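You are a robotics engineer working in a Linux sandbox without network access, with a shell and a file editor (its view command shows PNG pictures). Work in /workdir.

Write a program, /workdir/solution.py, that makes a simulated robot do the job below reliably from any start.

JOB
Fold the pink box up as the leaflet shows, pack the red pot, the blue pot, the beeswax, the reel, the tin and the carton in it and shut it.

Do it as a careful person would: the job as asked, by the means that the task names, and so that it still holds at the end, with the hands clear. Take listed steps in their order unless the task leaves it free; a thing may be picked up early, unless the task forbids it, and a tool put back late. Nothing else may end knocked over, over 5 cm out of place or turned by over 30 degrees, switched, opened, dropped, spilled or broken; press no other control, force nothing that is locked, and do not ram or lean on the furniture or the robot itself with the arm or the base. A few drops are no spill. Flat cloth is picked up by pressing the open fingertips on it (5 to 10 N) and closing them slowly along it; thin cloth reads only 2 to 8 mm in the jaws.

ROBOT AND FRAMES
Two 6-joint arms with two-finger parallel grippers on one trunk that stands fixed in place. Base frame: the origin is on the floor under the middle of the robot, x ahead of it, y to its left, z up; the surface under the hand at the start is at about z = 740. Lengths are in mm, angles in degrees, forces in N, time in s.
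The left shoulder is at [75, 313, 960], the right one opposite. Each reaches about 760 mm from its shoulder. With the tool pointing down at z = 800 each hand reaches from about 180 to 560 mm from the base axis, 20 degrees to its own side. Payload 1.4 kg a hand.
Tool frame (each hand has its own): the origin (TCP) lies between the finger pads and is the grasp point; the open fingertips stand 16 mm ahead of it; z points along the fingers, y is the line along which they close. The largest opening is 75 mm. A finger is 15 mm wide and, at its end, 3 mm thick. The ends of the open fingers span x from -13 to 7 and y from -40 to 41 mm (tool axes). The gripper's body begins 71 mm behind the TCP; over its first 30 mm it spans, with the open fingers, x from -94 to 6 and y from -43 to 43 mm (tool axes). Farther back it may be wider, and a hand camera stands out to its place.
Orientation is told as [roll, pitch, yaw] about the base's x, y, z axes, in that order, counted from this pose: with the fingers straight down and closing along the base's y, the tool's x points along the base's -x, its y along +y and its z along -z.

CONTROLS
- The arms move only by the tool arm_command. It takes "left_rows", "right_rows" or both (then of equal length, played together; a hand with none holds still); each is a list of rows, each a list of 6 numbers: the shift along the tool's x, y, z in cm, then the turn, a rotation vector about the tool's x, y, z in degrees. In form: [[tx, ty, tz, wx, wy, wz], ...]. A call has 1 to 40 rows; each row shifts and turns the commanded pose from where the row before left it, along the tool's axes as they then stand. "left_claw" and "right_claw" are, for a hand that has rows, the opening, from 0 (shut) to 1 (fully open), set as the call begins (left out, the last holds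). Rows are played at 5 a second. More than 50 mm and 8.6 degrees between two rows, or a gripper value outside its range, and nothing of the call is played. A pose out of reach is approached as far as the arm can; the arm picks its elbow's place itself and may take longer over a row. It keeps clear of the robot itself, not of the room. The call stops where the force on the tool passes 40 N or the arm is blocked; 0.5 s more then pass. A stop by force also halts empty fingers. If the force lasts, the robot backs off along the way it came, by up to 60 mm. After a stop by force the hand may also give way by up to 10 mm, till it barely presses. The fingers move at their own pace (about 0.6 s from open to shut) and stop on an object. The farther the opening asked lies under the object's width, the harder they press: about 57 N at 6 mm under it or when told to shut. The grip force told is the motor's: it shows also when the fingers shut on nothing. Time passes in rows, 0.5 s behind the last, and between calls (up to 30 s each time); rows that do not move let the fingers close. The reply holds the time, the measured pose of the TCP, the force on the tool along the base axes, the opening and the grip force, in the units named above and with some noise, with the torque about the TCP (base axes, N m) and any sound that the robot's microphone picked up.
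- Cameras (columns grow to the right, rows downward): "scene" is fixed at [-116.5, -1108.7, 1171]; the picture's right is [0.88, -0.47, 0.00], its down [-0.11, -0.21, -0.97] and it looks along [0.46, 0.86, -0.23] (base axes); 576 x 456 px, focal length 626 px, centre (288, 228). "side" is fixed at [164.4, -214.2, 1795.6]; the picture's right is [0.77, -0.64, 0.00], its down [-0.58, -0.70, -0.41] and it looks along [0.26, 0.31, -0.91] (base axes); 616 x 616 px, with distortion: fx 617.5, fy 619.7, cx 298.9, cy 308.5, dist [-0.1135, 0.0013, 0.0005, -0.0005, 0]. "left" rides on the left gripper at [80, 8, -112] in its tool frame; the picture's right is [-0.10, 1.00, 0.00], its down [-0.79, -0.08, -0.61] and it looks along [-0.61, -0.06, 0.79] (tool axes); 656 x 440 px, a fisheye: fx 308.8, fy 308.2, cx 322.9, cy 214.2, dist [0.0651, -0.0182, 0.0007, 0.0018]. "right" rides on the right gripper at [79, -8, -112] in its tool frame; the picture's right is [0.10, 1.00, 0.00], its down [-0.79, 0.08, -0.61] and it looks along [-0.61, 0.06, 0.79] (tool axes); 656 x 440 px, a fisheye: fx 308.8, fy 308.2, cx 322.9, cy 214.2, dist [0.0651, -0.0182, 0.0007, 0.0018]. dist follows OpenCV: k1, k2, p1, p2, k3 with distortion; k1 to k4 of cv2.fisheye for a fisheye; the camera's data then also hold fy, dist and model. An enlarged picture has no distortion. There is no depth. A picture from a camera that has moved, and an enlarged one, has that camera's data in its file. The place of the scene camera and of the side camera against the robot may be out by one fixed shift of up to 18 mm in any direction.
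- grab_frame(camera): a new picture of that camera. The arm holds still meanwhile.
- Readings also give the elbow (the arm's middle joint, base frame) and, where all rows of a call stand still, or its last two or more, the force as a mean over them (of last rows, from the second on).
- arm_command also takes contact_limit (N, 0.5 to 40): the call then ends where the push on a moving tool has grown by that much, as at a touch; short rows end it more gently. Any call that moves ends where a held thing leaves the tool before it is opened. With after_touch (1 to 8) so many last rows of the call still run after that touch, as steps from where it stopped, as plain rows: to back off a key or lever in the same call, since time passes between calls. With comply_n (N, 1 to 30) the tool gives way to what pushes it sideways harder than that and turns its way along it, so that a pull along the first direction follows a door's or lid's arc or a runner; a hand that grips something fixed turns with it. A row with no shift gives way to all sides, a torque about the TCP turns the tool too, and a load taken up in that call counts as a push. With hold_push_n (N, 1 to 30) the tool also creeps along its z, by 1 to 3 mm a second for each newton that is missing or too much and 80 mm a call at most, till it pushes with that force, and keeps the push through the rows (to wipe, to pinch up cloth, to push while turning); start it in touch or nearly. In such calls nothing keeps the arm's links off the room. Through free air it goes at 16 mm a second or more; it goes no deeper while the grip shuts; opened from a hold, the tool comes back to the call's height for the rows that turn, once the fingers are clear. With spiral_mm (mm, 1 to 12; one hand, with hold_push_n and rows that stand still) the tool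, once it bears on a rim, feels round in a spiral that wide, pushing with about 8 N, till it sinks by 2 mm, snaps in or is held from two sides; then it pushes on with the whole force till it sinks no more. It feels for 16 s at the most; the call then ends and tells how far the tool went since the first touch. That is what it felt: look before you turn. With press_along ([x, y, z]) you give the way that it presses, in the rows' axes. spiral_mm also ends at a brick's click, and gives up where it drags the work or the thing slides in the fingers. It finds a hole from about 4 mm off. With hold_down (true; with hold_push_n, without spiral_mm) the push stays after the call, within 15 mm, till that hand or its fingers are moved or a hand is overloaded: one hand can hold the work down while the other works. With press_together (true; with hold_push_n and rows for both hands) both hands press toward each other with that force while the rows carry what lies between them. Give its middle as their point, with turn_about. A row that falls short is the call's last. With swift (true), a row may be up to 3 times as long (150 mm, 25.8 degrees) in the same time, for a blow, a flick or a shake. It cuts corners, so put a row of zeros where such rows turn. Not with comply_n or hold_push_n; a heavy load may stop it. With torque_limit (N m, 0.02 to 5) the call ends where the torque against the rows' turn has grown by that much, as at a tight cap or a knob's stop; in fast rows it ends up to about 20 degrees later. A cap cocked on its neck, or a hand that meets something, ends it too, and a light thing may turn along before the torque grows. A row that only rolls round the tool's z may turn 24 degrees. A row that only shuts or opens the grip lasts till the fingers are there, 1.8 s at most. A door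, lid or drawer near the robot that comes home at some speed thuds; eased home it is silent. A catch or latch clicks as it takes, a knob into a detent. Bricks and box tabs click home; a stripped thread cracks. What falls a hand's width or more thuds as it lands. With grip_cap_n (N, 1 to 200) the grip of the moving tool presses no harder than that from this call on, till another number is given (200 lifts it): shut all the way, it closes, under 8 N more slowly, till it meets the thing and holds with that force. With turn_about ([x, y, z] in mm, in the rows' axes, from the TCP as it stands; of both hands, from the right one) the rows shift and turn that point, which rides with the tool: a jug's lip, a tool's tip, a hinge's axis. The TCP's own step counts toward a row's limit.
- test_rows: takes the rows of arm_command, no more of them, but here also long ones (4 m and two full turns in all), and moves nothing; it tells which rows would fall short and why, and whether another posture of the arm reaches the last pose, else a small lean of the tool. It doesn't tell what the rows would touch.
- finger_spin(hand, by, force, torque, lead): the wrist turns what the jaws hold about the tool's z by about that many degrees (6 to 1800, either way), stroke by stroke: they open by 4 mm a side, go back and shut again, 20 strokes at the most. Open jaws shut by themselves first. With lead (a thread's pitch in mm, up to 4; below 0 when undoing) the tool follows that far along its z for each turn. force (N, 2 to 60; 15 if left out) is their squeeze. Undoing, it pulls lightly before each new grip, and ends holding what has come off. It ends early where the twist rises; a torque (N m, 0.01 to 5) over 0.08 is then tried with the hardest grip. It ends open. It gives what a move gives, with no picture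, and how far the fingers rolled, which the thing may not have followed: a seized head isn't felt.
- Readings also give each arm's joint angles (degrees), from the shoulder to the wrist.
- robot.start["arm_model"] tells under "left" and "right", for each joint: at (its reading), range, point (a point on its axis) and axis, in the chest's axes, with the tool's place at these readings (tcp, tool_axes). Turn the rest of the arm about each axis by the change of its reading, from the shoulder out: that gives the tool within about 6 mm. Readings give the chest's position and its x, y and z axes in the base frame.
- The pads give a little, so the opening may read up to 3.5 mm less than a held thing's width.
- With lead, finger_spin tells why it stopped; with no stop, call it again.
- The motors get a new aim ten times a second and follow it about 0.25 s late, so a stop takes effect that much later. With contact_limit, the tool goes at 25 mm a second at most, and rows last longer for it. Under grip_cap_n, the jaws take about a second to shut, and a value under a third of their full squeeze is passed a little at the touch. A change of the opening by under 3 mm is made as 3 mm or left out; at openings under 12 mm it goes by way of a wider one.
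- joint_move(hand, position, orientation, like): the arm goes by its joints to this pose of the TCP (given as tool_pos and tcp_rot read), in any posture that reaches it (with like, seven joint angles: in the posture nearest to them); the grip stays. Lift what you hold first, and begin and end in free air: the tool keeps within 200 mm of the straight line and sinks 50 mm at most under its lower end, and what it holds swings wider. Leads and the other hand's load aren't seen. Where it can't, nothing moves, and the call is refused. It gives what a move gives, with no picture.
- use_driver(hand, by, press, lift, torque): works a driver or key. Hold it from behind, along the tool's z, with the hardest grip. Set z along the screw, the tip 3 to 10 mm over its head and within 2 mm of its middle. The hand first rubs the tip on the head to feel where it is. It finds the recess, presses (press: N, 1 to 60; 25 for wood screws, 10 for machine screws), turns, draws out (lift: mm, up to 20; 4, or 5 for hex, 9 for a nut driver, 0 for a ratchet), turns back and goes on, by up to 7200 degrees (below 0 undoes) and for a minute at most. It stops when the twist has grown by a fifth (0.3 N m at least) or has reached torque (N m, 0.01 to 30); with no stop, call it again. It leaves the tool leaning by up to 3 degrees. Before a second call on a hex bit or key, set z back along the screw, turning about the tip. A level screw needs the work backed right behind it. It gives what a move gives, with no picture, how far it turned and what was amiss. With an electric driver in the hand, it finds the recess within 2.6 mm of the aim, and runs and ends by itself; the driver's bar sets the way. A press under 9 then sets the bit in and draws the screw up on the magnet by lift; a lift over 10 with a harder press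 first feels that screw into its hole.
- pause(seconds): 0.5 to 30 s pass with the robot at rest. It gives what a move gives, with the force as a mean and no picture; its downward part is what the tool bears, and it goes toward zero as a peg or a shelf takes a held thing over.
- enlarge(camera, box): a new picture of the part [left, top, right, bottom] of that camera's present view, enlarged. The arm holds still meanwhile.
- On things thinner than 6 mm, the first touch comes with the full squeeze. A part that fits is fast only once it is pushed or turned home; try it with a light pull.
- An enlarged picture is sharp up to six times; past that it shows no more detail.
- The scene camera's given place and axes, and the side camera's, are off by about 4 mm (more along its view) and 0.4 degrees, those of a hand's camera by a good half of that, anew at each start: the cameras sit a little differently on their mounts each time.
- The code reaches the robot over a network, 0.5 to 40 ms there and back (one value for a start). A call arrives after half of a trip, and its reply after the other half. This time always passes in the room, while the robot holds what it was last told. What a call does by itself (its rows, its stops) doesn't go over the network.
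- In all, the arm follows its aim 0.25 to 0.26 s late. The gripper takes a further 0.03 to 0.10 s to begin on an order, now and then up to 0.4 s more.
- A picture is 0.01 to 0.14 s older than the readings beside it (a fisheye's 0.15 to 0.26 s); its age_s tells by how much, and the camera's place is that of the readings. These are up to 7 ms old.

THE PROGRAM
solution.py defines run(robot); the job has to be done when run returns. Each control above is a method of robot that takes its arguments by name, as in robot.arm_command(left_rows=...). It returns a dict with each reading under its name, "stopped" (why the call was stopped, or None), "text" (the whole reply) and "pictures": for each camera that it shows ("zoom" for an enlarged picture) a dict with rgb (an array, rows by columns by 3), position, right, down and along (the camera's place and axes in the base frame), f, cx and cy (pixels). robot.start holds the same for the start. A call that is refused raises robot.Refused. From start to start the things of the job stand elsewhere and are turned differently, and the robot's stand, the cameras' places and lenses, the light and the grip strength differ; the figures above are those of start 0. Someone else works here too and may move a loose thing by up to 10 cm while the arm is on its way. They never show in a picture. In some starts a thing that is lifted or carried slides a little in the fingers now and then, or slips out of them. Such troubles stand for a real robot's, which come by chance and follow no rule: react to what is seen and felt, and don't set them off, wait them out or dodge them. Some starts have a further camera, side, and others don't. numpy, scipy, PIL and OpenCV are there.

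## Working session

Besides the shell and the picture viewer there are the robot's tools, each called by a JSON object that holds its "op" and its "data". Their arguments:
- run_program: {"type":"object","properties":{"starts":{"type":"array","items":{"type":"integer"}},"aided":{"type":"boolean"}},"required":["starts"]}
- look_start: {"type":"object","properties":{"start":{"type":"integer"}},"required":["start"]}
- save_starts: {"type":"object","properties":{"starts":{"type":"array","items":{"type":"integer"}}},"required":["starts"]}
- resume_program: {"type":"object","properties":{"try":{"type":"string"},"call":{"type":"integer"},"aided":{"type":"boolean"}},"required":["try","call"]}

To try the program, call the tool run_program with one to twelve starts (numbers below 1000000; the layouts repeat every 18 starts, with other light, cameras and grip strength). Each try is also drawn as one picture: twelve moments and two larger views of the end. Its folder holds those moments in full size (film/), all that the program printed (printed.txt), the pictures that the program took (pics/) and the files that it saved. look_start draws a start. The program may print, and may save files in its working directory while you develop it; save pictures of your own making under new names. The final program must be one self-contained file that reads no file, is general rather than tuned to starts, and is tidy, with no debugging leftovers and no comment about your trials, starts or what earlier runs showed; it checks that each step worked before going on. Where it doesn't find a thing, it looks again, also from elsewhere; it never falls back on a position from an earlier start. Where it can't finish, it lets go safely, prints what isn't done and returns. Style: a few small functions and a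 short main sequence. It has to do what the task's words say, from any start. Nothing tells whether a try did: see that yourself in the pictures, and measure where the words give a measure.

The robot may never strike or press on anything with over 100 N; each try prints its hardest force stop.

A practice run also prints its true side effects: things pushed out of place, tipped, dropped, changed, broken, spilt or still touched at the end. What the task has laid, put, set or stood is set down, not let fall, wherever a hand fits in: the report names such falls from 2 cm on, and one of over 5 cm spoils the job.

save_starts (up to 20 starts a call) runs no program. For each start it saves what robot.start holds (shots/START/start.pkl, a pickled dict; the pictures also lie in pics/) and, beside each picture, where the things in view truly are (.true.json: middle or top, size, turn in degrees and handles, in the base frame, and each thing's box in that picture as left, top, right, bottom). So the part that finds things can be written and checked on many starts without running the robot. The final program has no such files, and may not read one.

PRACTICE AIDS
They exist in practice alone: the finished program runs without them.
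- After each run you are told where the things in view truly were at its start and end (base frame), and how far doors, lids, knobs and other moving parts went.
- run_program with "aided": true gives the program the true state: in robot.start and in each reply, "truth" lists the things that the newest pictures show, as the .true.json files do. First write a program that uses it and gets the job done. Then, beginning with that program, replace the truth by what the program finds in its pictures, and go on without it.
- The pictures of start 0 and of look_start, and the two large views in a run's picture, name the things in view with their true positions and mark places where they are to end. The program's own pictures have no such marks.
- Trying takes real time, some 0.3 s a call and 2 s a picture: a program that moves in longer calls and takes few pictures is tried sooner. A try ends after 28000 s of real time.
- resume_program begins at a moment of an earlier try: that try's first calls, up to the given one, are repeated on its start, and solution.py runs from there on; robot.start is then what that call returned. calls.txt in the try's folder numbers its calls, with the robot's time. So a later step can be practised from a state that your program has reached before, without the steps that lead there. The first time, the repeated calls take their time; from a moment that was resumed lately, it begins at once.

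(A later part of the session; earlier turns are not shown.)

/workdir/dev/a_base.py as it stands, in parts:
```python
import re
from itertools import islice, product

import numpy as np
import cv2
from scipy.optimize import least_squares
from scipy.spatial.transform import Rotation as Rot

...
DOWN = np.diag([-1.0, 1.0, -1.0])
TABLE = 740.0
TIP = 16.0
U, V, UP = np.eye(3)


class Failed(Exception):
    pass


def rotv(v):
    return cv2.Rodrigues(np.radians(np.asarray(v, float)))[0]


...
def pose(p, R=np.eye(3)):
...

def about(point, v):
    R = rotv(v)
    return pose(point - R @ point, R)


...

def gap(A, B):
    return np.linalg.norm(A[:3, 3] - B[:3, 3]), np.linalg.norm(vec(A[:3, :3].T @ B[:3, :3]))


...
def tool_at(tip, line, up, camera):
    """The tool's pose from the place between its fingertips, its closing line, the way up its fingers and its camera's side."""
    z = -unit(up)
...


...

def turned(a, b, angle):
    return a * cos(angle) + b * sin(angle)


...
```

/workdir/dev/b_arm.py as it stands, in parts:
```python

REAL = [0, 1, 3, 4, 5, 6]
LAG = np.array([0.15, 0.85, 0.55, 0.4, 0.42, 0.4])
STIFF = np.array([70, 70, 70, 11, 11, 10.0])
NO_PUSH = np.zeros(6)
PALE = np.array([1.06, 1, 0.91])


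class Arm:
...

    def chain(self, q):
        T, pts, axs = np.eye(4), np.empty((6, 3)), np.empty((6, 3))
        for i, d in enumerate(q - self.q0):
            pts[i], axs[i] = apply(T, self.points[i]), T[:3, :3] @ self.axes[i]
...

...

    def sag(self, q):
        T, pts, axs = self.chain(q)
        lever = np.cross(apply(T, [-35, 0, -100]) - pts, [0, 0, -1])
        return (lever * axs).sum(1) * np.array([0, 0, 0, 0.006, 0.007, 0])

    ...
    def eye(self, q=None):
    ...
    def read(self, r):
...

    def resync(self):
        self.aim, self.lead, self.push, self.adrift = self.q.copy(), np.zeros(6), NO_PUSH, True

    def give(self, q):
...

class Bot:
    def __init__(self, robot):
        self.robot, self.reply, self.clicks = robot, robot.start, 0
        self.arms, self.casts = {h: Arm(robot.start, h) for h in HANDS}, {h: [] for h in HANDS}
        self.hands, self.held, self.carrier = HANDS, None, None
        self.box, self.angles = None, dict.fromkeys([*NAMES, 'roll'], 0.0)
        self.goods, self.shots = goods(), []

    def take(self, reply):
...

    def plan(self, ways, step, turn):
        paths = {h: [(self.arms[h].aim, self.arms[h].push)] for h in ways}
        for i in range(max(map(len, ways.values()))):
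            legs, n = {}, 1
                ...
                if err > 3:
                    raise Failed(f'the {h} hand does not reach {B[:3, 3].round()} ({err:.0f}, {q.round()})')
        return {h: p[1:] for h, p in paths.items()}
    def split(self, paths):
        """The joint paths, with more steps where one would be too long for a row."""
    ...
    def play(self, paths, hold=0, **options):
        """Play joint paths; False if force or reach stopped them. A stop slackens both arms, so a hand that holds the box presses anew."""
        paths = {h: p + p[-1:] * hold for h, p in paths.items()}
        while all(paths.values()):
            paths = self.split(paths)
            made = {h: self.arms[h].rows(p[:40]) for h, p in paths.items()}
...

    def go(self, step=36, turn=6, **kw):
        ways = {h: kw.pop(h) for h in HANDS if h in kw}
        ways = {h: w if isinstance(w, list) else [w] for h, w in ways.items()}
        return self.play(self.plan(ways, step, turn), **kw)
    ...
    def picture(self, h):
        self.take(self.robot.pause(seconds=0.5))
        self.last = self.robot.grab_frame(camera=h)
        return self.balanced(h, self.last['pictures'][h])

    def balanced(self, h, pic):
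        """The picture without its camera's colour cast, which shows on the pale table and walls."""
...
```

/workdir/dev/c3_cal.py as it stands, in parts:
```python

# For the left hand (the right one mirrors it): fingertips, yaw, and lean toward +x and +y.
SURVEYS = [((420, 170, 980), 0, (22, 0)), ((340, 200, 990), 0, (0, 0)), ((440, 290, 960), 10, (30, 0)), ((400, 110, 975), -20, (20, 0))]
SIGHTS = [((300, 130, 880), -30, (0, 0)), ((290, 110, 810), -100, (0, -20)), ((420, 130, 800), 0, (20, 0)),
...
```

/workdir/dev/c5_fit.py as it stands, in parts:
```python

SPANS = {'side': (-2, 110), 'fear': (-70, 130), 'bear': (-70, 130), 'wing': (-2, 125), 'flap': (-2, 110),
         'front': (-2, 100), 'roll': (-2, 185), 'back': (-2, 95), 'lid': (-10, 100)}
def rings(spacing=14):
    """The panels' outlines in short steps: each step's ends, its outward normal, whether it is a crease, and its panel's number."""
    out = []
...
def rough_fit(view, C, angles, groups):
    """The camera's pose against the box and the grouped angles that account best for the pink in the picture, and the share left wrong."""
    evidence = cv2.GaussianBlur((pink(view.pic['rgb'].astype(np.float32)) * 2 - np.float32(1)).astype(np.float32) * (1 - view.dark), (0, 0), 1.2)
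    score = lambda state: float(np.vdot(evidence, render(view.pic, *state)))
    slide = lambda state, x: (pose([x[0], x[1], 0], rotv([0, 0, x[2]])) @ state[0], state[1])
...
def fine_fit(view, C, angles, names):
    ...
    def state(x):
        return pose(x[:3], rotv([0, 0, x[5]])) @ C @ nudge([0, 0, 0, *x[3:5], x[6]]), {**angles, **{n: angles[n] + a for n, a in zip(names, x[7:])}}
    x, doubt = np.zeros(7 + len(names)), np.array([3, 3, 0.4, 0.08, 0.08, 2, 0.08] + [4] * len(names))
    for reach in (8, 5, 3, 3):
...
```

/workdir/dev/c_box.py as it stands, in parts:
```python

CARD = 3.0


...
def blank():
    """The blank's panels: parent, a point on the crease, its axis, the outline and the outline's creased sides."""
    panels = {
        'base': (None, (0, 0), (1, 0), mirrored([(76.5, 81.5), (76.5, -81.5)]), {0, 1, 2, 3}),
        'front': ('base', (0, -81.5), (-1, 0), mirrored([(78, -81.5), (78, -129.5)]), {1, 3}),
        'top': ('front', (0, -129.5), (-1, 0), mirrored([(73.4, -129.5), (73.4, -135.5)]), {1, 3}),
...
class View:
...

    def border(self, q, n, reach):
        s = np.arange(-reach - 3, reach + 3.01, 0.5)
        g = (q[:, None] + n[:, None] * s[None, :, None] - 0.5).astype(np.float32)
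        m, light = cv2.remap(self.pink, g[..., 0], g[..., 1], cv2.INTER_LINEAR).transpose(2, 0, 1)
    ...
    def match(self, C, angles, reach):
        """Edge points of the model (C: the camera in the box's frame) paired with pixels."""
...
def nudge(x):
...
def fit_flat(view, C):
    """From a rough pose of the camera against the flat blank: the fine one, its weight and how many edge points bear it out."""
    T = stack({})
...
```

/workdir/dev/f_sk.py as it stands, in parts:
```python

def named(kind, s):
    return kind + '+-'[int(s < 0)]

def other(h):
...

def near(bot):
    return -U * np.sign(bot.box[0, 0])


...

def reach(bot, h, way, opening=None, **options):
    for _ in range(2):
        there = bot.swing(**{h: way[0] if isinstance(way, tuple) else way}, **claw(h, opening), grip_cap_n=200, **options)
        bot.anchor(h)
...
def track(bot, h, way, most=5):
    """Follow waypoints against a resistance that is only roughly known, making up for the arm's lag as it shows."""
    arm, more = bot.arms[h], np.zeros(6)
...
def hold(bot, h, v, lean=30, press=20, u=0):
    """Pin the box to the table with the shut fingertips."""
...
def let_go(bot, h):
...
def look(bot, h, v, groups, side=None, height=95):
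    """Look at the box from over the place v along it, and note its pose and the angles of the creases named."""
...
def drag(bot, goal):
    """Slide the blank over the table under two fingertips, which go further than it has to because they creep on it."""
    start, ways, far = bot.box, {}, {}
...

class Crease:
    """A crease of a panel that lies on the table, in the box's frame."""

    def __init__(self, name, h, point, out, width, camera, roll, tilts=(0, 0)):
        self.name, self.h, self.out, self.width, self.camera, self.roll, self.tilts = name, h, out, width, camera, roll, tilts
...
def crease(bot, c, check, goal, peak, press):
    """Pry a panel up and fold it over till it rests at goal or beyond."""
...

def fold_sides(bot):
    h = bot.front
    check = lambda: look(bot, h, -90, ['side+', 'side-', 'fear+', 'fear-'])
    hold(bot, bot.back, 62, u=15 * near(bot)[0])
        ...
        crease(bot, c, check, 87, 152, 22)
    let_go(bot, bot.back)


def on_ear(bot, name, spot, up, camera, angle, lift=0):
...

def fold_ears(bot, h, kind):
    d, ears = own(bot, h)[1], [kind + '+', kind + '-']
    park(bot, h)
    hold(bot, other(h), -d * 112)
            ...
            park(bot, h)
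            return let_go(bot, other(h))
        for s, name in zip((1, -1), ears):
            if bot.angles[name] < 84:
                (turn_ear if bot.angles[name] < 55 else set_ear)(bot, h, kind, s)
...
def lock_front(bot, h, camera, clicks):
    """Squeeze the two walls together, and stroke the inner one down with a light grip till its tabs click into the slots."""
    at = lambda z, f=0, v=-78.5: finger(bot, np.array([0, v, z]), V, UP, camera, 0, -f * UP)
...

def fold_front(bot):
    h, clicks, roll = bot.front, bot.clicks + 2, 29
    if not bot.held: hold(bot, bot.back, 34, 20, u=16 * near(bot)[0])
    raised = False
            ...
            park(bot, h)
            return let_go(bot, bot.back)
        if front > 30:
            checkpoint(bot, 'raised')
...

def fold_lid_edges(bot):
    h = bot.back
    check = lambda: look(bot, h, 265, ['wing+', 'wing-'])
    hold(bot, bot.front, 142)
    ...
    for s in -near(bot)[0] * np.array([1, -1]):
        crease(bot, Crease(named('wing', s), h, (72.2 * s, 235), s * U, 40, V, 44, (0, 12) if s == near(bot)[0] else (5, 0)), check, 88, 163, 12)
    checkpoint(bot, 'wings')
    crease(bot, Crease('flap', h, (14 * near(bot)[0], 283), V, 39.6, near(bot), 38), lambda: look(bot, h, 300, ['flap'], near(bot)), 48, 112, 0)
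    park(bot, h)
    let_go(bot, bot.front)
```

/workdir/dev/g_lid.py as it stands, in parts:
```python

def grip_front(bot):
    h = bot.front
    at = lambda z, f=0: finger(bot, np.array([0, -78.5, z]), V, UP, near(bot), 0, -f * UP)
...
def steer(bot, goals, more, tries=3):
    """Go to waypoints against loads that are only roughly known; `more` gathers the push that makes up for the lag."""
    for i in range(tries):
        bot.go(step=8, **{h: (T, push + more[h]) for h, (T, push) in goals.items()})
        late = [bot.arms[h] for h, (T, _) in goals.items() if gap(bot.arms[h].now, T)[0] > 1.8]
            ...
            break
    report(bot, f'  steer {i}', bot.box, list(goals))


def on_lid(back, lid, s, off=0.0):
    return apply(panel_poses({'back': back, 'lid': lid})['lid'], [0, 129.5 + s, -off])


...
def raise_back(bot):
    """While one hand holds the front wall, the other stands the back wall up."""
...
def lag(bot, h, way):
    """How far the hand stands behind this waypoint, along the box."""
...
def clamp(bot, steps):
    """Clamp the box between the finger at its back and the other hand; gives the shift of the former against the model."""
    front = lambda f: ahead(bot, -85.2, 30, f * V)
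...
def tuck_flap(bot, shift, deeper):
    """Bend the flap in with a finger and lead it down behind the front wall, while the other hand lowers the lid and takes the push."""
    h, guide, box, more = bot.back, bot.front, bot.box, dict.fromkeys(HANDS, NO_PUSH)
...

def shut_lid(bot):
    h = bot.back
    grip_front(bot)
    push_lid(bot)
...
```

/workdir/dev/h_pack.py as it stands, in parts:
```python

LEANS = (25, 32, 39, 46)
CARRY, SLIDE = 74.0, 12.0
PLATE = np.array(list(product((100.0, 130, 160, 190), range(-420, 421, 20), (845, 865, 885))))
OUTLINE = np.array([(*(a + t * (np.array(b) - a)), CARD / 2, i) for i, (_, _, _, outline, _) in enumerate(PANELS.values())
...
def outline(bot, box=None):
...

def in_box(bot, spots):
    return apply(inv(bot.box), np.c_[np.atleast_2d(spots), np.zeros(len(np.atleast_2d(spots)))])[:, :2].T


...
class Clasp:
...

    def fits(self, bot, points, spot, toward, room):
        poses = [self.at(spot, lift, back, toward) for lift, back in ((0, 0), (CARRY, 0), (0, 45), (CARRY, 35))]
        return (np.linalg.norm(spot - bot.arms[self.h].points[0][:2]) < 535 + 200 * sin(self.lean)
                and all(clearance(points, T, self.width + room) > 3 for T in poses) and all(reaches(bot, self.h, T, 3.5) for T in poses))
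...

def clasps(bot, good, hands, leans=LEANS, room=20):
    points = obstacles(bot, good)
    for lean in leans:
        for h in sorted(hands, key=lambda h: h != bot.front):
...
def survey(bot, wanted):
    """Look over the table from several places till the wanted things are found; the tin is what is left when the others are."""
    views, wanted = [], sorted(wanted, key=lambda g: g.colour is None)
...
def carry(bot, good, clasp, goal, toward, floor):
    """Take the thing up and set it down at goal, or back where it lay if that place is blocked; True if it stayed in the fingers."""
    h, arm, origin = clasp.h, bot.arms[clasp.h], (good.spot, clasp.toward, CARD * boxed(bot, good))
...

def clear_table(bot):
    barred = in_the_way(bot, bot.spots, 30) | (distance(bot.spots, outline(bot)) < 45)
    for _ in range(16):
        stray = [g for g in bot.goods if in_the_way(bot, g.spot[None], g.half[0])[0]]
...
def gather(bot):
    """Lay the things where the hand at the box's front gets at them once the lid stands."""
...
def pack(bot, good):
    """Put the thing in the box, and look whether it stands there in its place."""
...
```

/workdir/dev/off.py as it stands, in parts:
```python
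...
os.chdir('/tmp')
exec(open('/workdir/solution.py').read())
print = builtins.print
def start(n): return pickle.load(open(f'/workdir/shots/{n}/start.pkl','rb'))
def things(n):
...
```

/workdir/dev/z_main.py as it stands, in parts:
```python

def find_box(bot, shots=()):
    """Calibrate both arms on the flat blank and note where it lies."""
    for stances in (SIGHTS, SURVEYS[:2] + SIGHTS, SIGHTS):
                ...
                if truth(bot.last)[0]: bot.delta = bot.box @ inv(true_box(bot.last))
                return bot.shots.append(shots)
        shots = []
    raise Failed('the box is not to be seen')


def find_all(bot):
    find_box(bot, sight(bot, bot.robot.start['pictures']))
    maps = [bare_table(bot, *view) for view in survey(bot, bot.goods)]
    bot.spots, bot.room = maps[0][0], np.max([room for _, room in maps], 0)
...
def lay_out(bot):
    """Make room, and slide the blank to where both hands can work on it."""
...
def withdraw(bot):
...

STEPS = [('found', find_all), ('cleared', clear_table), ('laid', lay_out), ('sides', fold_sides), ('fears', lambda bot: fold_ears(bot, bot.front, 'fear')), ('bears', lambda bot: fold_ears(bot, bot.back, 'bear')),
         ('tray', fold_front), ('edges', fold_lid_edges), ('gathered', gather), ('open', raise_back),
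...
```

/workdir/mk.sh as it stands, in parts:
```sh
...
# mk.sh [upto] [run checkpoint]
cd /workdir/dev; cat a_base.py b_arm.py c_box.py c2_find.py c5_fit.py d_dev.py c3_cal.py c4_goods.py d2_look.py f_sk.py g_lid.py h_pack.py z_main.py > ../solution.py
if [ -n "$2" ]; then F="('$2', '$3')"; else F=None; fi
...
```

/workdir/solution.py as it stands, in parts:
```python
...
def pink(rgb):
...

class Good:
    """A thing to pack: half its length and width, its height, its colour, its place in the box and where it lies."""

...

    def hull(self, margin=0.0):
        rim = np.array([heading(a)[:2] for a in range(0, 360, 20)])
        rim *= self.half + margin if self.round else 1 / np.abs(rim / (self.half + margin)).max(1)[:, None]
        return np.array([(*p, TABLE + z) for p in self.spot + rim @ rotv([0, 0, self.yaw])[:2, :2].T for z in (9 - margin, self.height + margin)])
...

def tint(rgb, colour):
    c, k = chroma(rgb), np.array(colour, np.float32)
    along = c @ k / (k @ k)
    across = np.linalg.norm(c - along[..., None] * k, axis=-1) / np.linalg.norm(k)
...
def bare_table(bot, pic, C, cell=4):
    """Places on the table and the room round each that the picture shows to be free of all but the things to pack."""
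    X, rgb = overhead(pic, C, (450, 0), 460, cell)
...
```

View /workdir/pics/m1.png

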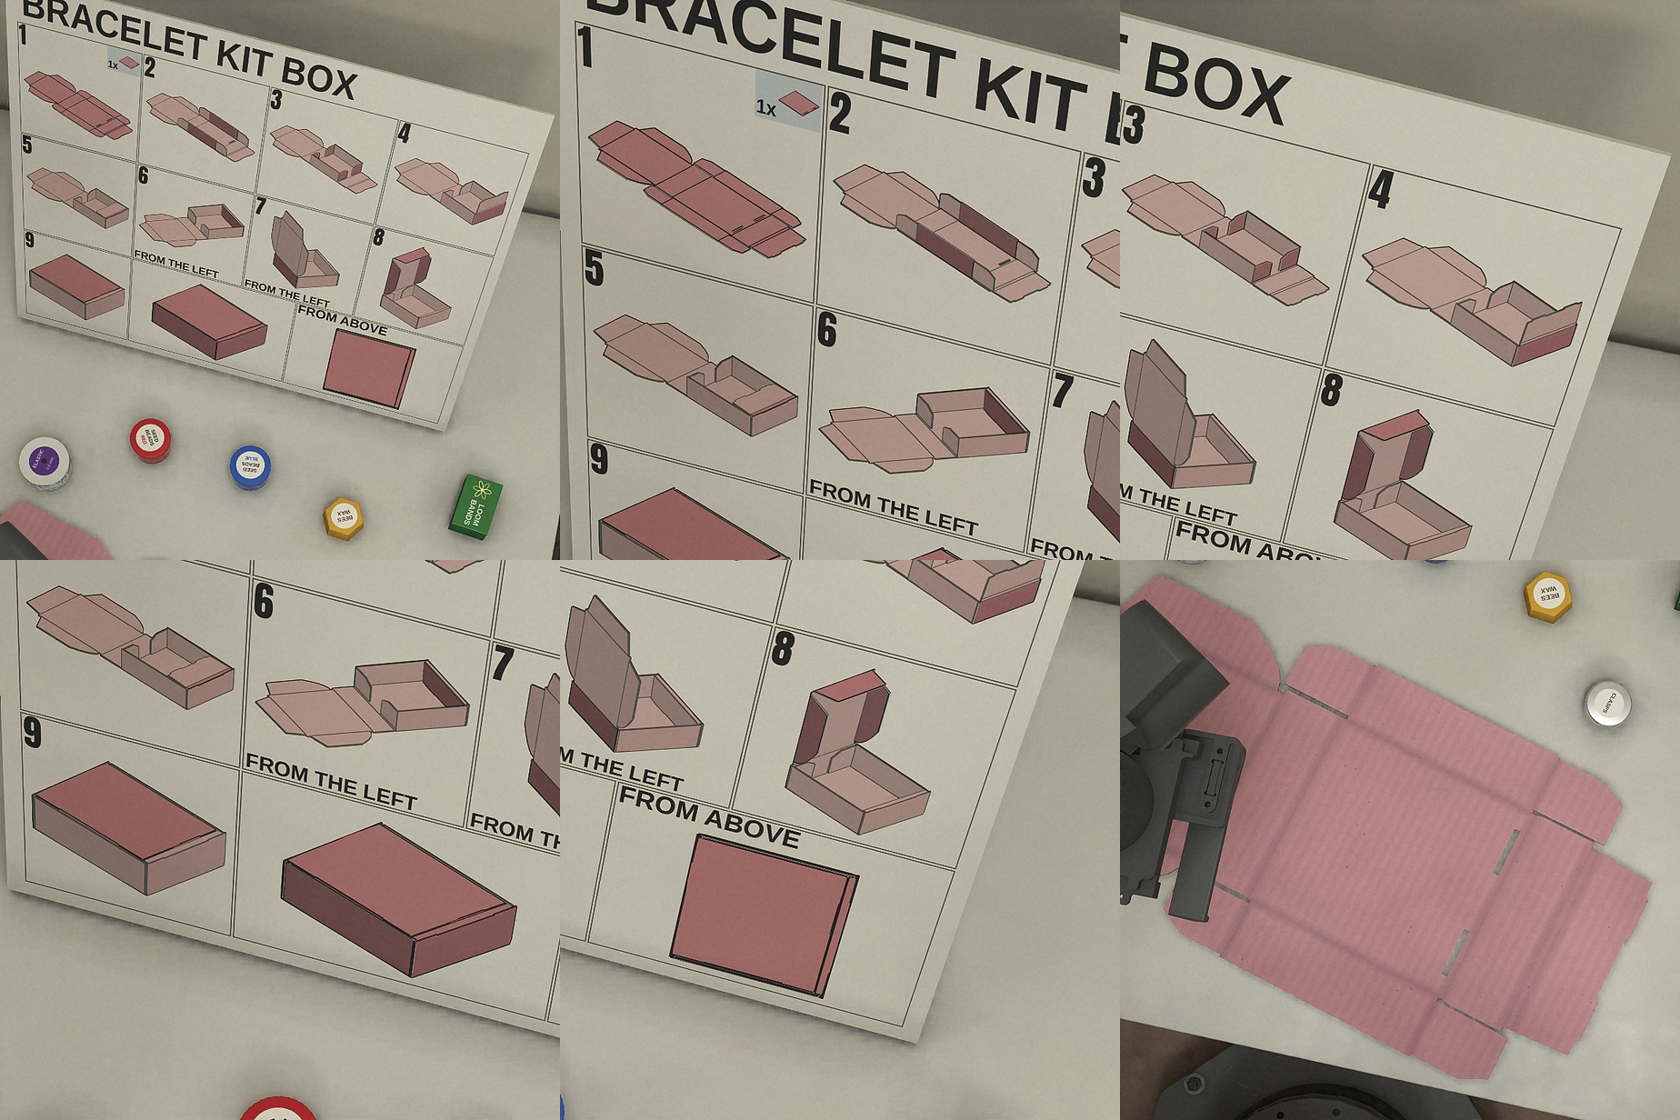

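```bash
cd /workdir && cat > edit1.py <<'EOF'
import re
def sub(f, a, b):
    s = open('dev/' + f).read()
    assert s.count(a) == 1, (f, a, s.count(a))
    open('dev/' + f, 'w').write(s.replace(a, b))

sub('a_base.py', 'import re\n', '''"""Fold the pink box, pack the six things in it and shut it.

Everything is found with the two hand cameras, which are first calibrated, along with the arms, on the flat blank.
Lengths are in mm, angles in degrees and forces in N. In the box's frame the origin lies under the middle of its base,
U runs across it and V toward its lid. The "front" hand is the one on the side of the box's front wall, the "back" hand
the one on the side of its lid. A waypoint is a pose of the tool, or a pair of a pose and the push to exert there.
"""
import re
''')
sub('a_base.py', 'import numpy as np\nimport cv2\n', 'import cv2\nimport numpy as np\n')
sub('a_base.py', '''TABLE = 740.0
TIP = 16.0
U, V, UP = np.eye(3)


class Failed(Exception):
    pass

''', '''TABLE = 740.0
TIP = 16.0  # from the TCP to the fingertips
U, V, UP = np.eye(3)


class Failed(Exception):
    """A step that could not be brought about."""


# Geometry

''')
sub('a_base.py', 'def about(point, v):\n', 'def about(point, v):\n    """A turn by the rotation vector v about a point."""\n')
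sub('a_base.py', 'def gap(A, B):\n', 'def gap(A, B):\n    """The distance and the angle between two poses."""\n')
sub('a_base.py', '''"""The tool's pose from the place between its fingertips, its closing line, the way up its fingers and its camera's side."""''',
    '''"""The tool's pose from the middle of its fingertips, its closing line, the way up it and its camera's side."""''')
sub('a_base.py', 'def turned(a, b, angle):\n', 'def turned(a, b, angle):\n    """The direction a, turned toward the direction b."""\n')

sub('b_arm.py', '''REAL = [0, 1, 3, 4, 5, 6]
LAG = np.array([0.15, 0.85, 0.55, 0.4, 0.42, 0.4])
STIFF = np.array([70, 70, 70, 11, 11, 10.0])
NO_PUSH = np.zeros(6)
PALE = np.array([1.06, 1, 0.91])
''', '''# The arms

REAL = [0, 1, 3, 4, 5, 6]  # the joints that move, of the seven that are read
LAG = np.array([0.15, 0.85, 0.55, 0.4, 0.42, 0.4])  # how far friction keeps each joint behind its command
STIFF = np.array([70, 70, 70, 11, 11, 10.0])  # N m per radian
NO_PUSH = np.zeros(6)
PALE = np.array([1.06, 1, 0.91])  # the table's colour in a balanced picture
''')
sub('b_arm.py', '    def chain(self, q):\n', '    def chain(self, q):\n        """The tool\'s pose as the robot reads it, and a point on each joint and its axis."""\n')
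sub('b_arm.py', '    def sag(self, q):\n', '    def sag(self, q):\n        """How far the hand\'s weight bends the wrist beyond its readings."""\n')
sub('b_arm.py', '    def resync(self):\n', '    def resync(self):\n        """After a stop, go on from where the arm stands."""\n')
sub('b_arm.py', 'class Bot:\n', 'class Bot:\n    """The robot, and what is known of the box and the things."""\n\n')
sub('b_arm.py', '    def plan(self, ways, step, turn):\n', '    def plan(self, ways, step, turn):\n        """Joint paths of equal length that lead the hands straight from waypoint to waypoint."""\n')
sub('b_arm.py', ''' ({err:.0f}, {q.round()})')''', "')")
sub('b_arm.py', '''"""Play joint paths; False if force or reach stopped them. A stop slackens both arms, so a hand that holds the box presses anew."""''',
    '''"""Play joint paths; False if force or reach stopped them.

        A stop slackens both arms, so a hand that holds the box then presses anew.
        """''')
sub('b_arm.py', '    def go(self, step=36, turn=6, **kw):\n', '    def go(self, step=36, turn=6, **kw):\n        """Along waypoints, given as left= and right=."""\n')

sub('c_box.py', 'CARD = 3.0\n', '# The box\'s shape, and how it is found in a picture\n\nCARD = 3.0  # its thickness\n')
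sub('c_box.py', '''"""The blank's panels: parent, a point on the crease, its axis, the outline and the outline's creased sides."""''',
    '''"""The blank's panels: parent, a point on the crease, its axis, the outline and the outline's creased sides.

    'fear' and 'bear' are the side walls' front and back ears; + and - tell on which side of U a panel lies.
    """''')
sub('c_box.py', '    def border(self, q, n, reach):\n', '    def border(self, q, n, reach):\n        """Where the pink ends along the normals n through the pixels q, and which of these finds are good."""\n')
sub('c_box.py', '''"""From a rough pose of the camera against the flat blank: the fine one, its weight and how many edge points bear it out."""''',
    '''"""Refine the camera's pose against the flat blank; also gives its weight and how many edge points bear it out."""''')
sub('c5_fit.py', "SPANS = {", "# The angles that each crease can have.\nSPANS = {")
sub('c5_fit.py', '''"""The panels' outlines in short steps: each step's ends, its outward normal, whether it is a crease, and its panel's number."""''',
    '''"""The panels' outlines in short steps: each one's ends, outward normal, whether it is a crease, and panel."""''')
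sub('c5_fit.py', '''"""The camera's pose against the box and the grouped angles that account best for the pink in the picture, and the share left wrong."""''',
    '''"""The camera's pose and the grouped angles that account best for the picture's pink, and the share left wrong."""''')
sub('c5_fit.py', '''    evidence = cv2.GaussianBlur((pink(view.pic['rgb'].astype(np.float32)) * 2 - np.float32(1)).astype(np.float32) * (1 - view.dark), (0, 0), 1.2)
''', '''    signs = np.float32(pink(view.pic['rgb'].astype(np.float32)) * 2 - 1)
    evidence = cv2.GaussianBlur(signs * (1 - view.dark), (0, 0), 1.2)
''')
sub('c5_fit.py', '''        return pose(x[:3], rotv([0, 0, x[5]])) @ C @ nudge([0, 0, 0, *x[3:5], x[6]]), {**angles, **{n: angles[n] + a for n, a in zip(names, x[7:])}}
''', '''        bent = {**angles, **{n: angles[n] + a for n, a in zip(names, x[7:])}}
        return pose(x[:3], rotv([0, 0, x[5]])) @ C @ nudge([0, 0, 0, *x[3:5], x[6]]), bent

''')
sub('c3_cal.py', "# For the left hand (the right one mirrors it): fingertips, yaw, and lean toward +x and +y.\n",
    "# Calibration\n\n# Stances to look from, for the left hand (the right one mirrors it): fingertips, yaw, and lean toward +x and +y.\n")
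sub('c4_goods.py', 'class Good:\n', '# The things to pack, and how they are found in a picture\n\nclass Good:\n')
sub('c4_goods.py', 'def tint(rgb, colour):\n', 'def tint(rgb, colour):\n    """How much of this colour each pixel has, from 0 to 1."""\n')
sub('c4_goods.py', '    def hull(self, margin=0.0):\n', '    def hull(self, margin=0.0):\n        """Points round its top and its foot."""\n')
sub('c4_goods.py', '''"""Places on the table and the room round each that the picture shows to be free of all but the things to pack."""''',
    '''"""Places on the table, and how much room round each is free of all but the things to pack."""''')

sub('f_sk.py', 'def named(kind, s):\n', '# Moves about the box\n\ndef named(kind, s):\n')
sub('f_sk.py', 'def near(bot):\n', 'def near(bot):\n    """The box\'s axis that points to the robot."""\n')
sub('f_sk.py', 'def reach(bot, h, way, opening=None, **options):\n', 'def reach(bot, h, way, opening=None, **options):\n    """Bring the hand to a waypoint through free air."""\n')
sub('f_sk.py', '''"""Follow waypoints against a resistance that is only roughly known, making up for the arm's lag as it shows."""''',
    '''"""Follow waypoints against a resistance that is only roughly known, making up for the lag as it shows."""''')
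sub('f_sk.py', '''"""Slide the blank over the table under two fingertips, which go further than it has to because they creep on it."""''',
    '''"""Slide the blank under two fingertips, which go further than it has to because they creep on it."""''')
sub('f_sk.py', 'class Crease:\n    """A crease of a panel that lies on the table, in the box\'s frame."""', '''# Folding

class Crease:
    """The crease of a panel that lies on the table, in the box's frame, and how the hand h works on it."""''')
sub('f_sk.py', 'def fold_sides(bot):\n', 'def fold_sides(bot):\n    """Stand both side walls up."""\n')
sub('f_sk.py', 'def fold_ears(bot, h, kind):\n', 'def fold_ears(bot, h, kind):\n    """Turn in both ears at this hand\'s end of the box."""\n')
sub('f_sk.py', 'def fold_front(bot):\n', 'def fold_front(bot):\n    """Stand the front wall up, roll it over the ears and lock its tabs in the slots."""\n')
sub('f_sk.py', '    if not bot.held: hold(', '    hold(')
sub('f_sk.py', 'def fold_lid_edges(bot):\n', 'def fold_lid_edges(bot):\n    """Fold the lid\'s wings and its flap."""\n')
sub('f_sk.py', '''"""Squeeze the two walls together, and stroke the inner one down with a light grip till its tabs click into the slots."""''',
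    '''"""Squeeze the two walls together, and stroke the inner one down with a light grip till its tabs click home."""''')
sub('f_sk.py', '''        crease(bot, Crease(named('wing', s), h, (72.2 * s, 235), s * U, 40, V, 44, (0, 12) if s == near(bot)[0] else (5, 0)), check, 88, 163, 12)
''', '''        c = Crease(named('wing', s), h, (72.2 * s, 235), s * U, 40, V, 44, (0, 12) if s == near(bot)[0] else (5, 0))
        crease(bot, c, check, 88, 163, 12)
''')
sub('f_sk.py', '''    crease(bot, Crease('flap', h, (14 * near(bot)[0], 283), V, 39.6, near(bot), 38), lambda: look(bot, h, 300, ['flap'], near(bot)), 48, 112, 0)
''', '''    c = Crease('flap', h, (14 * near(bot)[0], 283), V, 39.6, near(bot), 38)
    crease(bot, c, lambda: look(bot, h, 300, ['flap'], near(bot)), 48, 112, 0)
''')

sub('g_lid.py', 'def grip_front(bot):\n', '# The back wall and the lid\n\ndef grip_front(bot):\n    """Hold the box by its front wall."""\n')
sub('g_lid.py', '''"""Go to waypoints against loads that are only roughly known; `more` gathers the push that makes up for the lag."""''',
    '''"""Go to waypoints against loads that are only roughly known; `more` gathers the push that makes up the lag."""''')
sub('g_lid.py', '    for i in range(tries):\n', '    for _ in range(tries):\n')
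sub('g_lid.py', "f'  steer {i}'", "f'  steer {_}'")
sub('g_lid.py', 'def on_lid(back, lid, s, off=0.0):\n', 'def on_lid(back, lid, s, off=0.0):\n    """The point s along the lid and off its outside, at these angles of the back wall and the lid."""\n')
sub('g_lid.py', '''"""Clamp the box between the finger at its back and the other hand; gives the shift of the former against the model."""''',
    '''"""Clamp the box between the two hands; gives the back hand's shift against the model."""''')
sub('g_lid.py', '''"""Bend the flap in with a finger and lead it down behind the front wall, while the other hand lowers the lid and takes the push."""''',
    '''"""Lead the flap down behind the front wall while the other hand lowers the lid; False if the lid sticks."""''')
sub('g_lid.py', 'def shut_lid(bot):\n', 'def shut_lid(bot):\n    """Bring the lid over, tuck its flap in, press it home and see that it stays."""\n')

sub('h_pack.py', '''LEANS = (25, 32, 39, 46)
CARRY, SLIDE = 74.0, 12.0
PLATE =''', '''# Moving the things

LEANS = (25, 32, 39, 46)  # of a hand that takes a thing; more lean reaches further
CARRY, SLIDE = 74.0, 12.0  # the height of a carried thing, and how far short of its place in the box it comes down
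# Points on the robot's own mounting plate, and on the blank's outline.
PLATE =''')
sub('h_pack.py', 'def in_box(bot, spots):\n', 'def in_box(bot, spots):\n    """The u and v of spots on the table."""\n')
sub('h_pack.py', '    def fits(self, bot, points, spot, toward, room):\n', '    def fits(self, bot, points, spot, toward, room):\n        """Whether the hand gets to the spot and away from it, clear of the points."""\n')
sub('h_pack.py', 'def clasps(bot, good, hands, leans=LEANS, room=20):\n', 'def clasps(bot, good, hands, leans=LEANS, room=20):\n    """The ways to take the thing where it lies, the best first."""\n')
sub('h_pack.py', '''"""Look over the table from several places till the wanted things are found; the tin is what is left when the others are."""''',
    '''"""Look over the table from several places till the wanted things are found, the colourless tin last."""''')
sub('h_pack.py', '''"""Take the thing up and set it down at goal, or back where it lay if that place is blocked; True if it stayed in the fingers."""''',
    '''"""Set the thing down at goal, or back where it lay if that is blocked; True if it stayed in the fingers."""''')
sub('h_pack.py', 'def clear_table(bot):\n', 'def clear_table(bot):\n    """Lay the things that are in the way of the folding elsewhere."""\n')
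sub('z_main.py', 'def find_box(bot, shots=()):\n', '# The job\n\ndef find_box(bot, shots=()):\n')
sub('z_main.py', 'def find_all(bot):\n', 'def find_all(bot):\n    """Find the blank, the things and the free table, and choose where to fold."""\n')
sub('z_main.py', '                return bot.shots.append(shots)\n', '                bot.shots.append(shots)\n                return\n')
sub('f_sk.py', '            return let_go(bot, other(h))\n', '            let_go(bot, other(h))\n            return\n')
sub('f_sk.py', '            return let_go(bot, bot.back)\n', '            let_go(bot, bot.back)\n            return\n')
sub('b_arm.py', '''        self.goods, self.shots = goods(), []
''', '''        self.front = self.back = self.home = self.spots = self.room = None
        self.goods, self.shots = goods(), []
''')
EOF
python3 edit1.py && cat > dev/zz_final.py <<'EOF'
def steps(bot):
    """The job's steps in their order, each with the words that tell of it."""
    return [('finding the box and the things', lambda: find_all(bot)),
            ('laying the blank out', lambda: lay_out(bot)),
            ('folding the side walls', lambda: fold_sides(bot)),
            ('turning the front ears in', lambda: fold_ears(bot, bot.front, 'fear')),
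            ('turning the back ears in', lambda: fold_ears(bot, bot.back, 'bear')),
            ('locking the front wall', lambda: fold_front(bot)),
            ('folding the wings and the flap', lambda: fold_lid_edges(bot)),
            ('bringing the things within reach', lambda: gather(bot)),
            ('standing the back wall up', lambda: raise_back(bot)),
            *((f'packing the {good.name}', lambda good=good: pack(bot, good)) for good in bot.goods),
            ('shutting the lid', lambda: shut_lid(bot))]


def run(robot):
    bot = Bot(robot)
    todo = steps(bot)
    try:
        while todo:
            todo[0][1]()
            todo.pop(0)
        print('The box is folded, packed and shut.')
    except (Failed, robot.Refused, ValueError, IndexError, TypeError) as error:
        print(f'Stopped: {error}. Not done: ' + ', '.join(words for words, _ in todo) + '.')
        withdraw(bot)
EOF
cat > mkfinal.py <<'EOF'
"""Builds the tidy solution.py from dev/."""
import ast, io, re, sys, tokenize
WIDTH = 120
src = ''.join(open(f'/workdir/dev/{n}.py').read() for n in 'a_base b_arm c_box c2_find c5_fit c3_cal c4_goods f_sk g_lid h_pack z_main'.split())
src = src[:src.index('STEPS = [')] + open('/workdir/dev/zz_final.py').read()
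src = src.replace("""        self.last = self.robot.grab_frame(camera=h)
        return self.balanced(h, self.last['pictures'][h])""", """        return self.balanced(h, self.robot.grab_frame(camera=h)['pictures'][h])""")
DEV = re.compile(r"\s*(report\(|checkpoint\(|keep\(|told\(|print\(f?'   |if lean: print|if stop or short: print|print\('calibrated'|if truth\(|bot\.fit = fit|.*  # dev$)")
lines = [l for l in src.split('\n') if not DEV.match(l)]
src = '\n'.join(lines)
before = ast.dump(ast.parse(src))


def scan(text):
    """Break candidates in one logical line: (index, stack of open brackets' indices, kind)."""
    stack, out, i, quote = [], [], 0, None
    while i < len(text):
        c = text[i]
        if quote:
            quote = None if c == quote else quote
        elif c in '\'"':
            quote = c
        elif c == '#':
            break
        elif c in '([{':
            stack.append(i)
        elif c in ')]}':
            stack.pop()
        elif c == ' ' and stack and text[i - 1] not in ' \n' and text[i + 1] != ' ':
            rest = text[i + 1:]
            kind = (0 if re.match(r'for ', rest) else 1 if text[i - 1] == ',' and not re.search(r'(for|lambda) [\w, ()]*$', text[stack[-1]:i]) else
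                    1.5 if re.match(r'(if|else|and|or) ', rest) else 2.2 if re.match(r'[-+&|] ', rest) else 2.8 if re.match(r'[*@/] ', rest) else None)
            if kind is not None:
                out.append((i, list(stack), kind))
        i += 1
    return out


def wrap(text):
    """Re-breaks a logical line, aligned with the opening brackets."""
    for _ in range(12):
        rows = text.split('\n')
        long = next((k for k, r in enumerate(rows) if len(r) > WIDTH), None)
        if long is None:
            return text
        a = sum(len(r) + 1 for r in rows[:long])
        b = a + len(rows[long])
        best = None
        for i, stack, kind in scan(text):
            if a < i < b and i - a <= WIDTH:
                col = stack[-1] - (text.rfind('\n', 0, stack[-1]) + 1) + 1
                left = col + b - i - 1
                if col >= i - a - 4:
                    continue
                cost = 3 * len(stack) + kind + (left > WIDTH) * 3.5 + (WIDTH - (i - a)) / 60 + (b - i < 16) * 1.2
                if best is None or cost < best[0]:
                    best = cost, i, col
        if best is None:
            return text
        text = text[:best[1]] + '\n' + ' ' * best[2] + text[best[1] + 1:]
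    return text


lines, out, at = src.split('\n'), [], 0
first = None
for t in tokenize.generate_tokens(io.StringIO(src).readline):
    if first is None and t.type not in (tokenize.NL, tokenize.COMMENT, tokenize.INDENT, tokenize.DEDENT, tokenize.ENDMARKER):
        first = t.start[0] - 1
    if t.type == tokenize.NEWLINE:
        text = '\n'.join(lines[first:t.end[0]])
        out += lines[at:first] + [text if '"""' in text else wrap(text)]
        at, first = t.end[0], None
src = '\n'.join(out + lines[at:])
assert ast.dump(ast.parse(src)) == before
src = re.sub(r'\n{4,}', '\n\n\n', src)
src = re.sub(r'\n\n\n# (Geometry|The arms|The box\'s shape.*|Calibration|The things to pack.*|Moves about.*|Folding|The back wall and.*|The lid.*|Moving the things|The job)\n\n',
             lambda m: '\n\n\n# ' + f'--- {m[1]} '.ljust(WIDTH - 2, '-') + '\n\n', src)
open(sys.argv[1] if len(sys.argv) > 1 else '/workdir/solution.py', 'w').write(src.rstrip() + '\n')
for k, l in enumerate(src.split('\n')):
    if len(l) > WIDTH:
        print('LONG', k + 1, len(l), l.strip()[:200])
tree = ast.parse(src)
names = [n.id for n in ast.walk(tree) if isinstance(n, ast.Name) and isinstance(n.ctx, ast.Load)] + [n.attr for n in ast.walk(tree) if isinstance(n, ast.Attribute) and isinstance(n.ctx, ast.Load)]
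for n in ast.walk(tree):
    if isinstance(n, (ast.FunctionDef, ast.ClassDef)) and n.name not in names and n.name not in ('run', '__init__'):
        print('UNUSED def', n.name)
    if isinstance(n, ast.FunctionDef):
        loads = {m.id for m in ast.walk(n) if isinstance(m, ast.Name) and isinstance(m.ctx, ast.Load)}
        for v in {m.id for m in ast.walk(n) if isinstance(m, ast.Name) and isinstance(m.ctx, ast.Store)} | {a.arg for a in n.args.args}:
            if v not in loads and v not in ('_', 'self'):
                print('UNUSED', v, 'in', n.name)
import builtins
defined = set(dir(builtins)) | {n.id for n in ast.walk(tree) if isinstance(n, ast.Name) and isinstance(n.ctx, ast.Store)} | {n.name for n in ast.walk(tree) if isinstance(n, (ast.FunctionDef, ast.ClassDef, ast.ExceptHandler))} | {n.arg for n in ast.walk(tree) if isinstance(n, ast.arg)} | {(n.asname or n.name) for n in ast.walk(tree) if isinstance(n, ast.alias)}
print('undefined:', {n.id for n in ast.walk(tree) if isinstance(n, ast.Name)} - defined, 'lines', src.count('\n'))
EOF
python3 mkfinal.py /tmp/final.py
```

```text
LONG 980 126 self.name, self.h, self.out, self.width, self.camera, self.roll, self.tilts = name, h, out, width, camera, roll, tilts
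undefined: set() lines 1787
```

```bash
cd /workdir && python3 - <<'EOF'
s=open('dev/f_sk.py').read()
a="""        self.name, self.h, self.out, self.width, self.camera, self.roll, self.tilts = name, h, out, width, camera, roll, tilts
        self.point = np.array([*point, 0.0])
"""
b="""        self.name, self.point, self.out, self.width = name, np.array([*point, 0.0]), out, width
        self.h, self.camera, self.roll, self.tilts = h, camera, roll, tilts
"""
assert a in s
open('dev/f_sk.py','w').write(s.replace(a,b))
EOF
python3 mkfinal.py && grep -n "print(\|truth\|pickle\|open(" solution.py; sed -n 1,30p solution.py; awk 'NR>=1180 && NR<=1290' solution.py
```

```text
undefined: set() lines 1787
1759:            print(f'The {h} hand is not parked.')
1784:        print('The box is folded, packed and shut.')
1786:        print(f'Stopped: {error}. Not done: ' + ', '.join(words for words, _ in todo) + '.')
"""Fold the pink box, pack the six things in it and shut it.

Everything is found with the two hand cameras, which are first calibrated, along with the arms, on the flat blank.
Lengths are in mm, angles in degrees and forces in N. In the box's frame the origin lies under the middle of its base,
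U runs across it and V toward its lid. The "front" hand is the one on the side of the box's front wall, the "back" hand
the one on the side of its lid. A waypoint is a pose of the tool, or a pair of a pose and the push to exert there.
"""
import re
from itertools import islice, product

import cv2
import numpy as np
from scipy.optimize import least_squares
from scipy.spatial.transform import Rotation as Rot

HANDS = ('left', 'right')
DOWN = np.diag([-1.0, 1.0, -1.0])
TABLE = 740.0
TIP = 16.0  # from the TCP to the fingertips
U, V, UP = np.eye(3)


class Failed(Exception):
    """A step that could not be brought about."""


# --- Geometry ---------------------------------------------------------------------------------------------------------


def rotv(v):


def seat_front(bot, h):
    """Press on the top of the rolled wall till its tabs are home."""
    on = lambda z, f=0: finger(bot, np.array([0, -75, z]), U, UP, -V, 0, -f * UP)
    reach(bot, h, on(75), 60)
    move(bot, h, [on(58), on(53), on(48), on(48, 22)], hold=2, step=10)
    move(bot, h, [on(52), on(90)])


def fold_front(bot):
    """Stand the front wall up, roll it over the ears and lock its tabs in the slots."""
    h, clicks, roll = bot.front, bot.clicks + 2, 29
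    hold(bot, bot.back, 34, 20, u=16 * near(bot)[0])
    raised = False
    for _ in range(12):
        look(bot, h, -120, ['front roll'], near(bot))
        front, total = bot.angles['front'], bot.angles['front'] + bot.angles['roll']
        if front > 80 and (bot.clicks >= clicks or total > 260):
            bot.angles['roll'] = 180.0
            park(bot, h)
            let_go(bot, bot.back)
            return
        if front > 30:
            roll_front(bot, h, near(bot))
            lock_front(bot, h, near(bot), clicks)
            if bot.clicks > clicks - 2:
                seat_front(bot, h)
        elif total > 25 or total > 6 and not raised:
            raise_front(bot, h, near(bot))
            raised = True
        else:
            pry(bot, Crease('roll', h, (0, -129.5), -V, 53.2, near(bot), roll), 18)
            roll, raised = min(roll + 3, 35), False
    raise Failed('the front wall is not locked')


def fold_lid_edges(bot):
    """Fold the lid's wings and its flap."""
    h = bot.back
    check = lambda: look(bot, h, 265, ['wing+', 'wing-'])
    hold(bot, bot.front, 142)
    check()
    for s in -near(bot)[0] * np.array([1, -1]):
        c = Crease(named('wing', s), h, (72.2 * s, 235), s * U, 40, V, 44, (0, 12) if s == near(bot)[0] else (5, 0))
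        crease(bot, c, check, 88, 163, 12)
    c = Crease('flap', h, (14 * near(bot)[0], 283), V, 39.6, near(bot), 38)
    crease(bot, c, lambda: look(bot, h, 300, ['flap'], near(bot)), 48, 112, 0)
    park(bot, h)
    let_go(bot, bot.front)


# --- The back wall and the lid ----------------------------------------------------------------------------------------

def grip_front(bot):
    """Hold the box by its front wall."""
    h = bot.front
    at = lambda z, f=0: finger(bot, np.array([0, -78.5, z]), V, UP, near(bot), 0, -f * UP)
    reach(bot, h, at(100), 28)
    move(bot, h, [at(60), at(27)], step=15)
    move(bot, h, at(27), 0, hold=3)
    move(bot, h, at(27, 6))
    bot.held = h, at(27, 6)[1]


def free_front(bot):
    h = bot.front
    at = lambda z: finger(bot, np.array([0, -78.5, z]), V, UP, near(bot))
    bot.held = None
    move(bot, h, at(27), 28, hold=2)
    move(bot, h, [at(62), finger(bot, np.array([0, -140, 70]), V, turned(UP, -V, 20), near(bot))], step=20)


def steer(bot, goals, more, tries=3):
    """Go to waypoints against loads that are only roughly known; `more` gathers the push that makes up the lag."""
    for _ in range(tries):
        bot.go(step=8, **{h: (T, push + more[h]) for h, (T, push) in goals.items()})
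        late = [bot.arms[h] for h, (T, _) in goals.items() if gap(bot.arms[h].now, T)[0] > 1.8]
        for arm in late:
            push = more[arm.name] + 0.7 * np.linalg.solve(arm.give(arm.aim), arm.aim - arm.q)
            more[arm.name] = push * min(1, 30 / gap(arm.command(arm.aim, 0, push), arm.chain(arm.aim)[0])[0])
        if not late:
            break


def on_lid(back, lid, s, off=0.0):
    """The point s along the lid and off its outside, at these angles of the back wall and the lid."""
    return apply(panel_poses({'back': back, 'lid': lid})['lid'], [0, 129.5 + s, -off])


def lift_lid(bot, peak):
    """Take the lid by its flap and bend the back wall up so far that the lid stays off the table."""
    def at(back, lid, bend=0, lift=0):
        T = panel_poses({'back': back, 'lid': lid, 'flap': bot.angles['flap'] - bend})['flap']
        return finger(bot, apply(T, [0, 300 + lift, CARD / 2]), T[:3, 2], turned(T[:3, 1], near(bot), 14), near(bot))[0]

    h, first = bot.back, (bot.angles['back'], bot.angles['lid'])
    way = [at(back, min(0.55 * back, 16), back / 4) for back in np.linspace(14, peak, 6)]
    reach(bot, h, at(*first, 0, 50), 26)
    move(bot, h, at(*first), step=15)
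    move(bot, h, at(*first), 0, hold=3)
    move(bot, h, way, step=15, hold=1)
    move(bot, h, way[::-1] + [at(14, 3)], step=15)
    move(bot, h, at(14, 3), 26, hold=2)
    move(bot, h, at(14, 3, 0, 55), step=20)


def behind_lid(bot, tip, slope, f=0.0):
    """A waypoint for the shut fingers that push the lid up from below, the lid standing at slope."""
    side = turned(V, near(bot), np.clip(95 - slope, 0, 20))
    return finger(bot, tip, side, turned(UP, side, np.clip(150 - slope, 0, 62)), near(bot), 0,
```

```bash
cd /workdir && cp solution.py final_A.py
```

```text
(no output)
```

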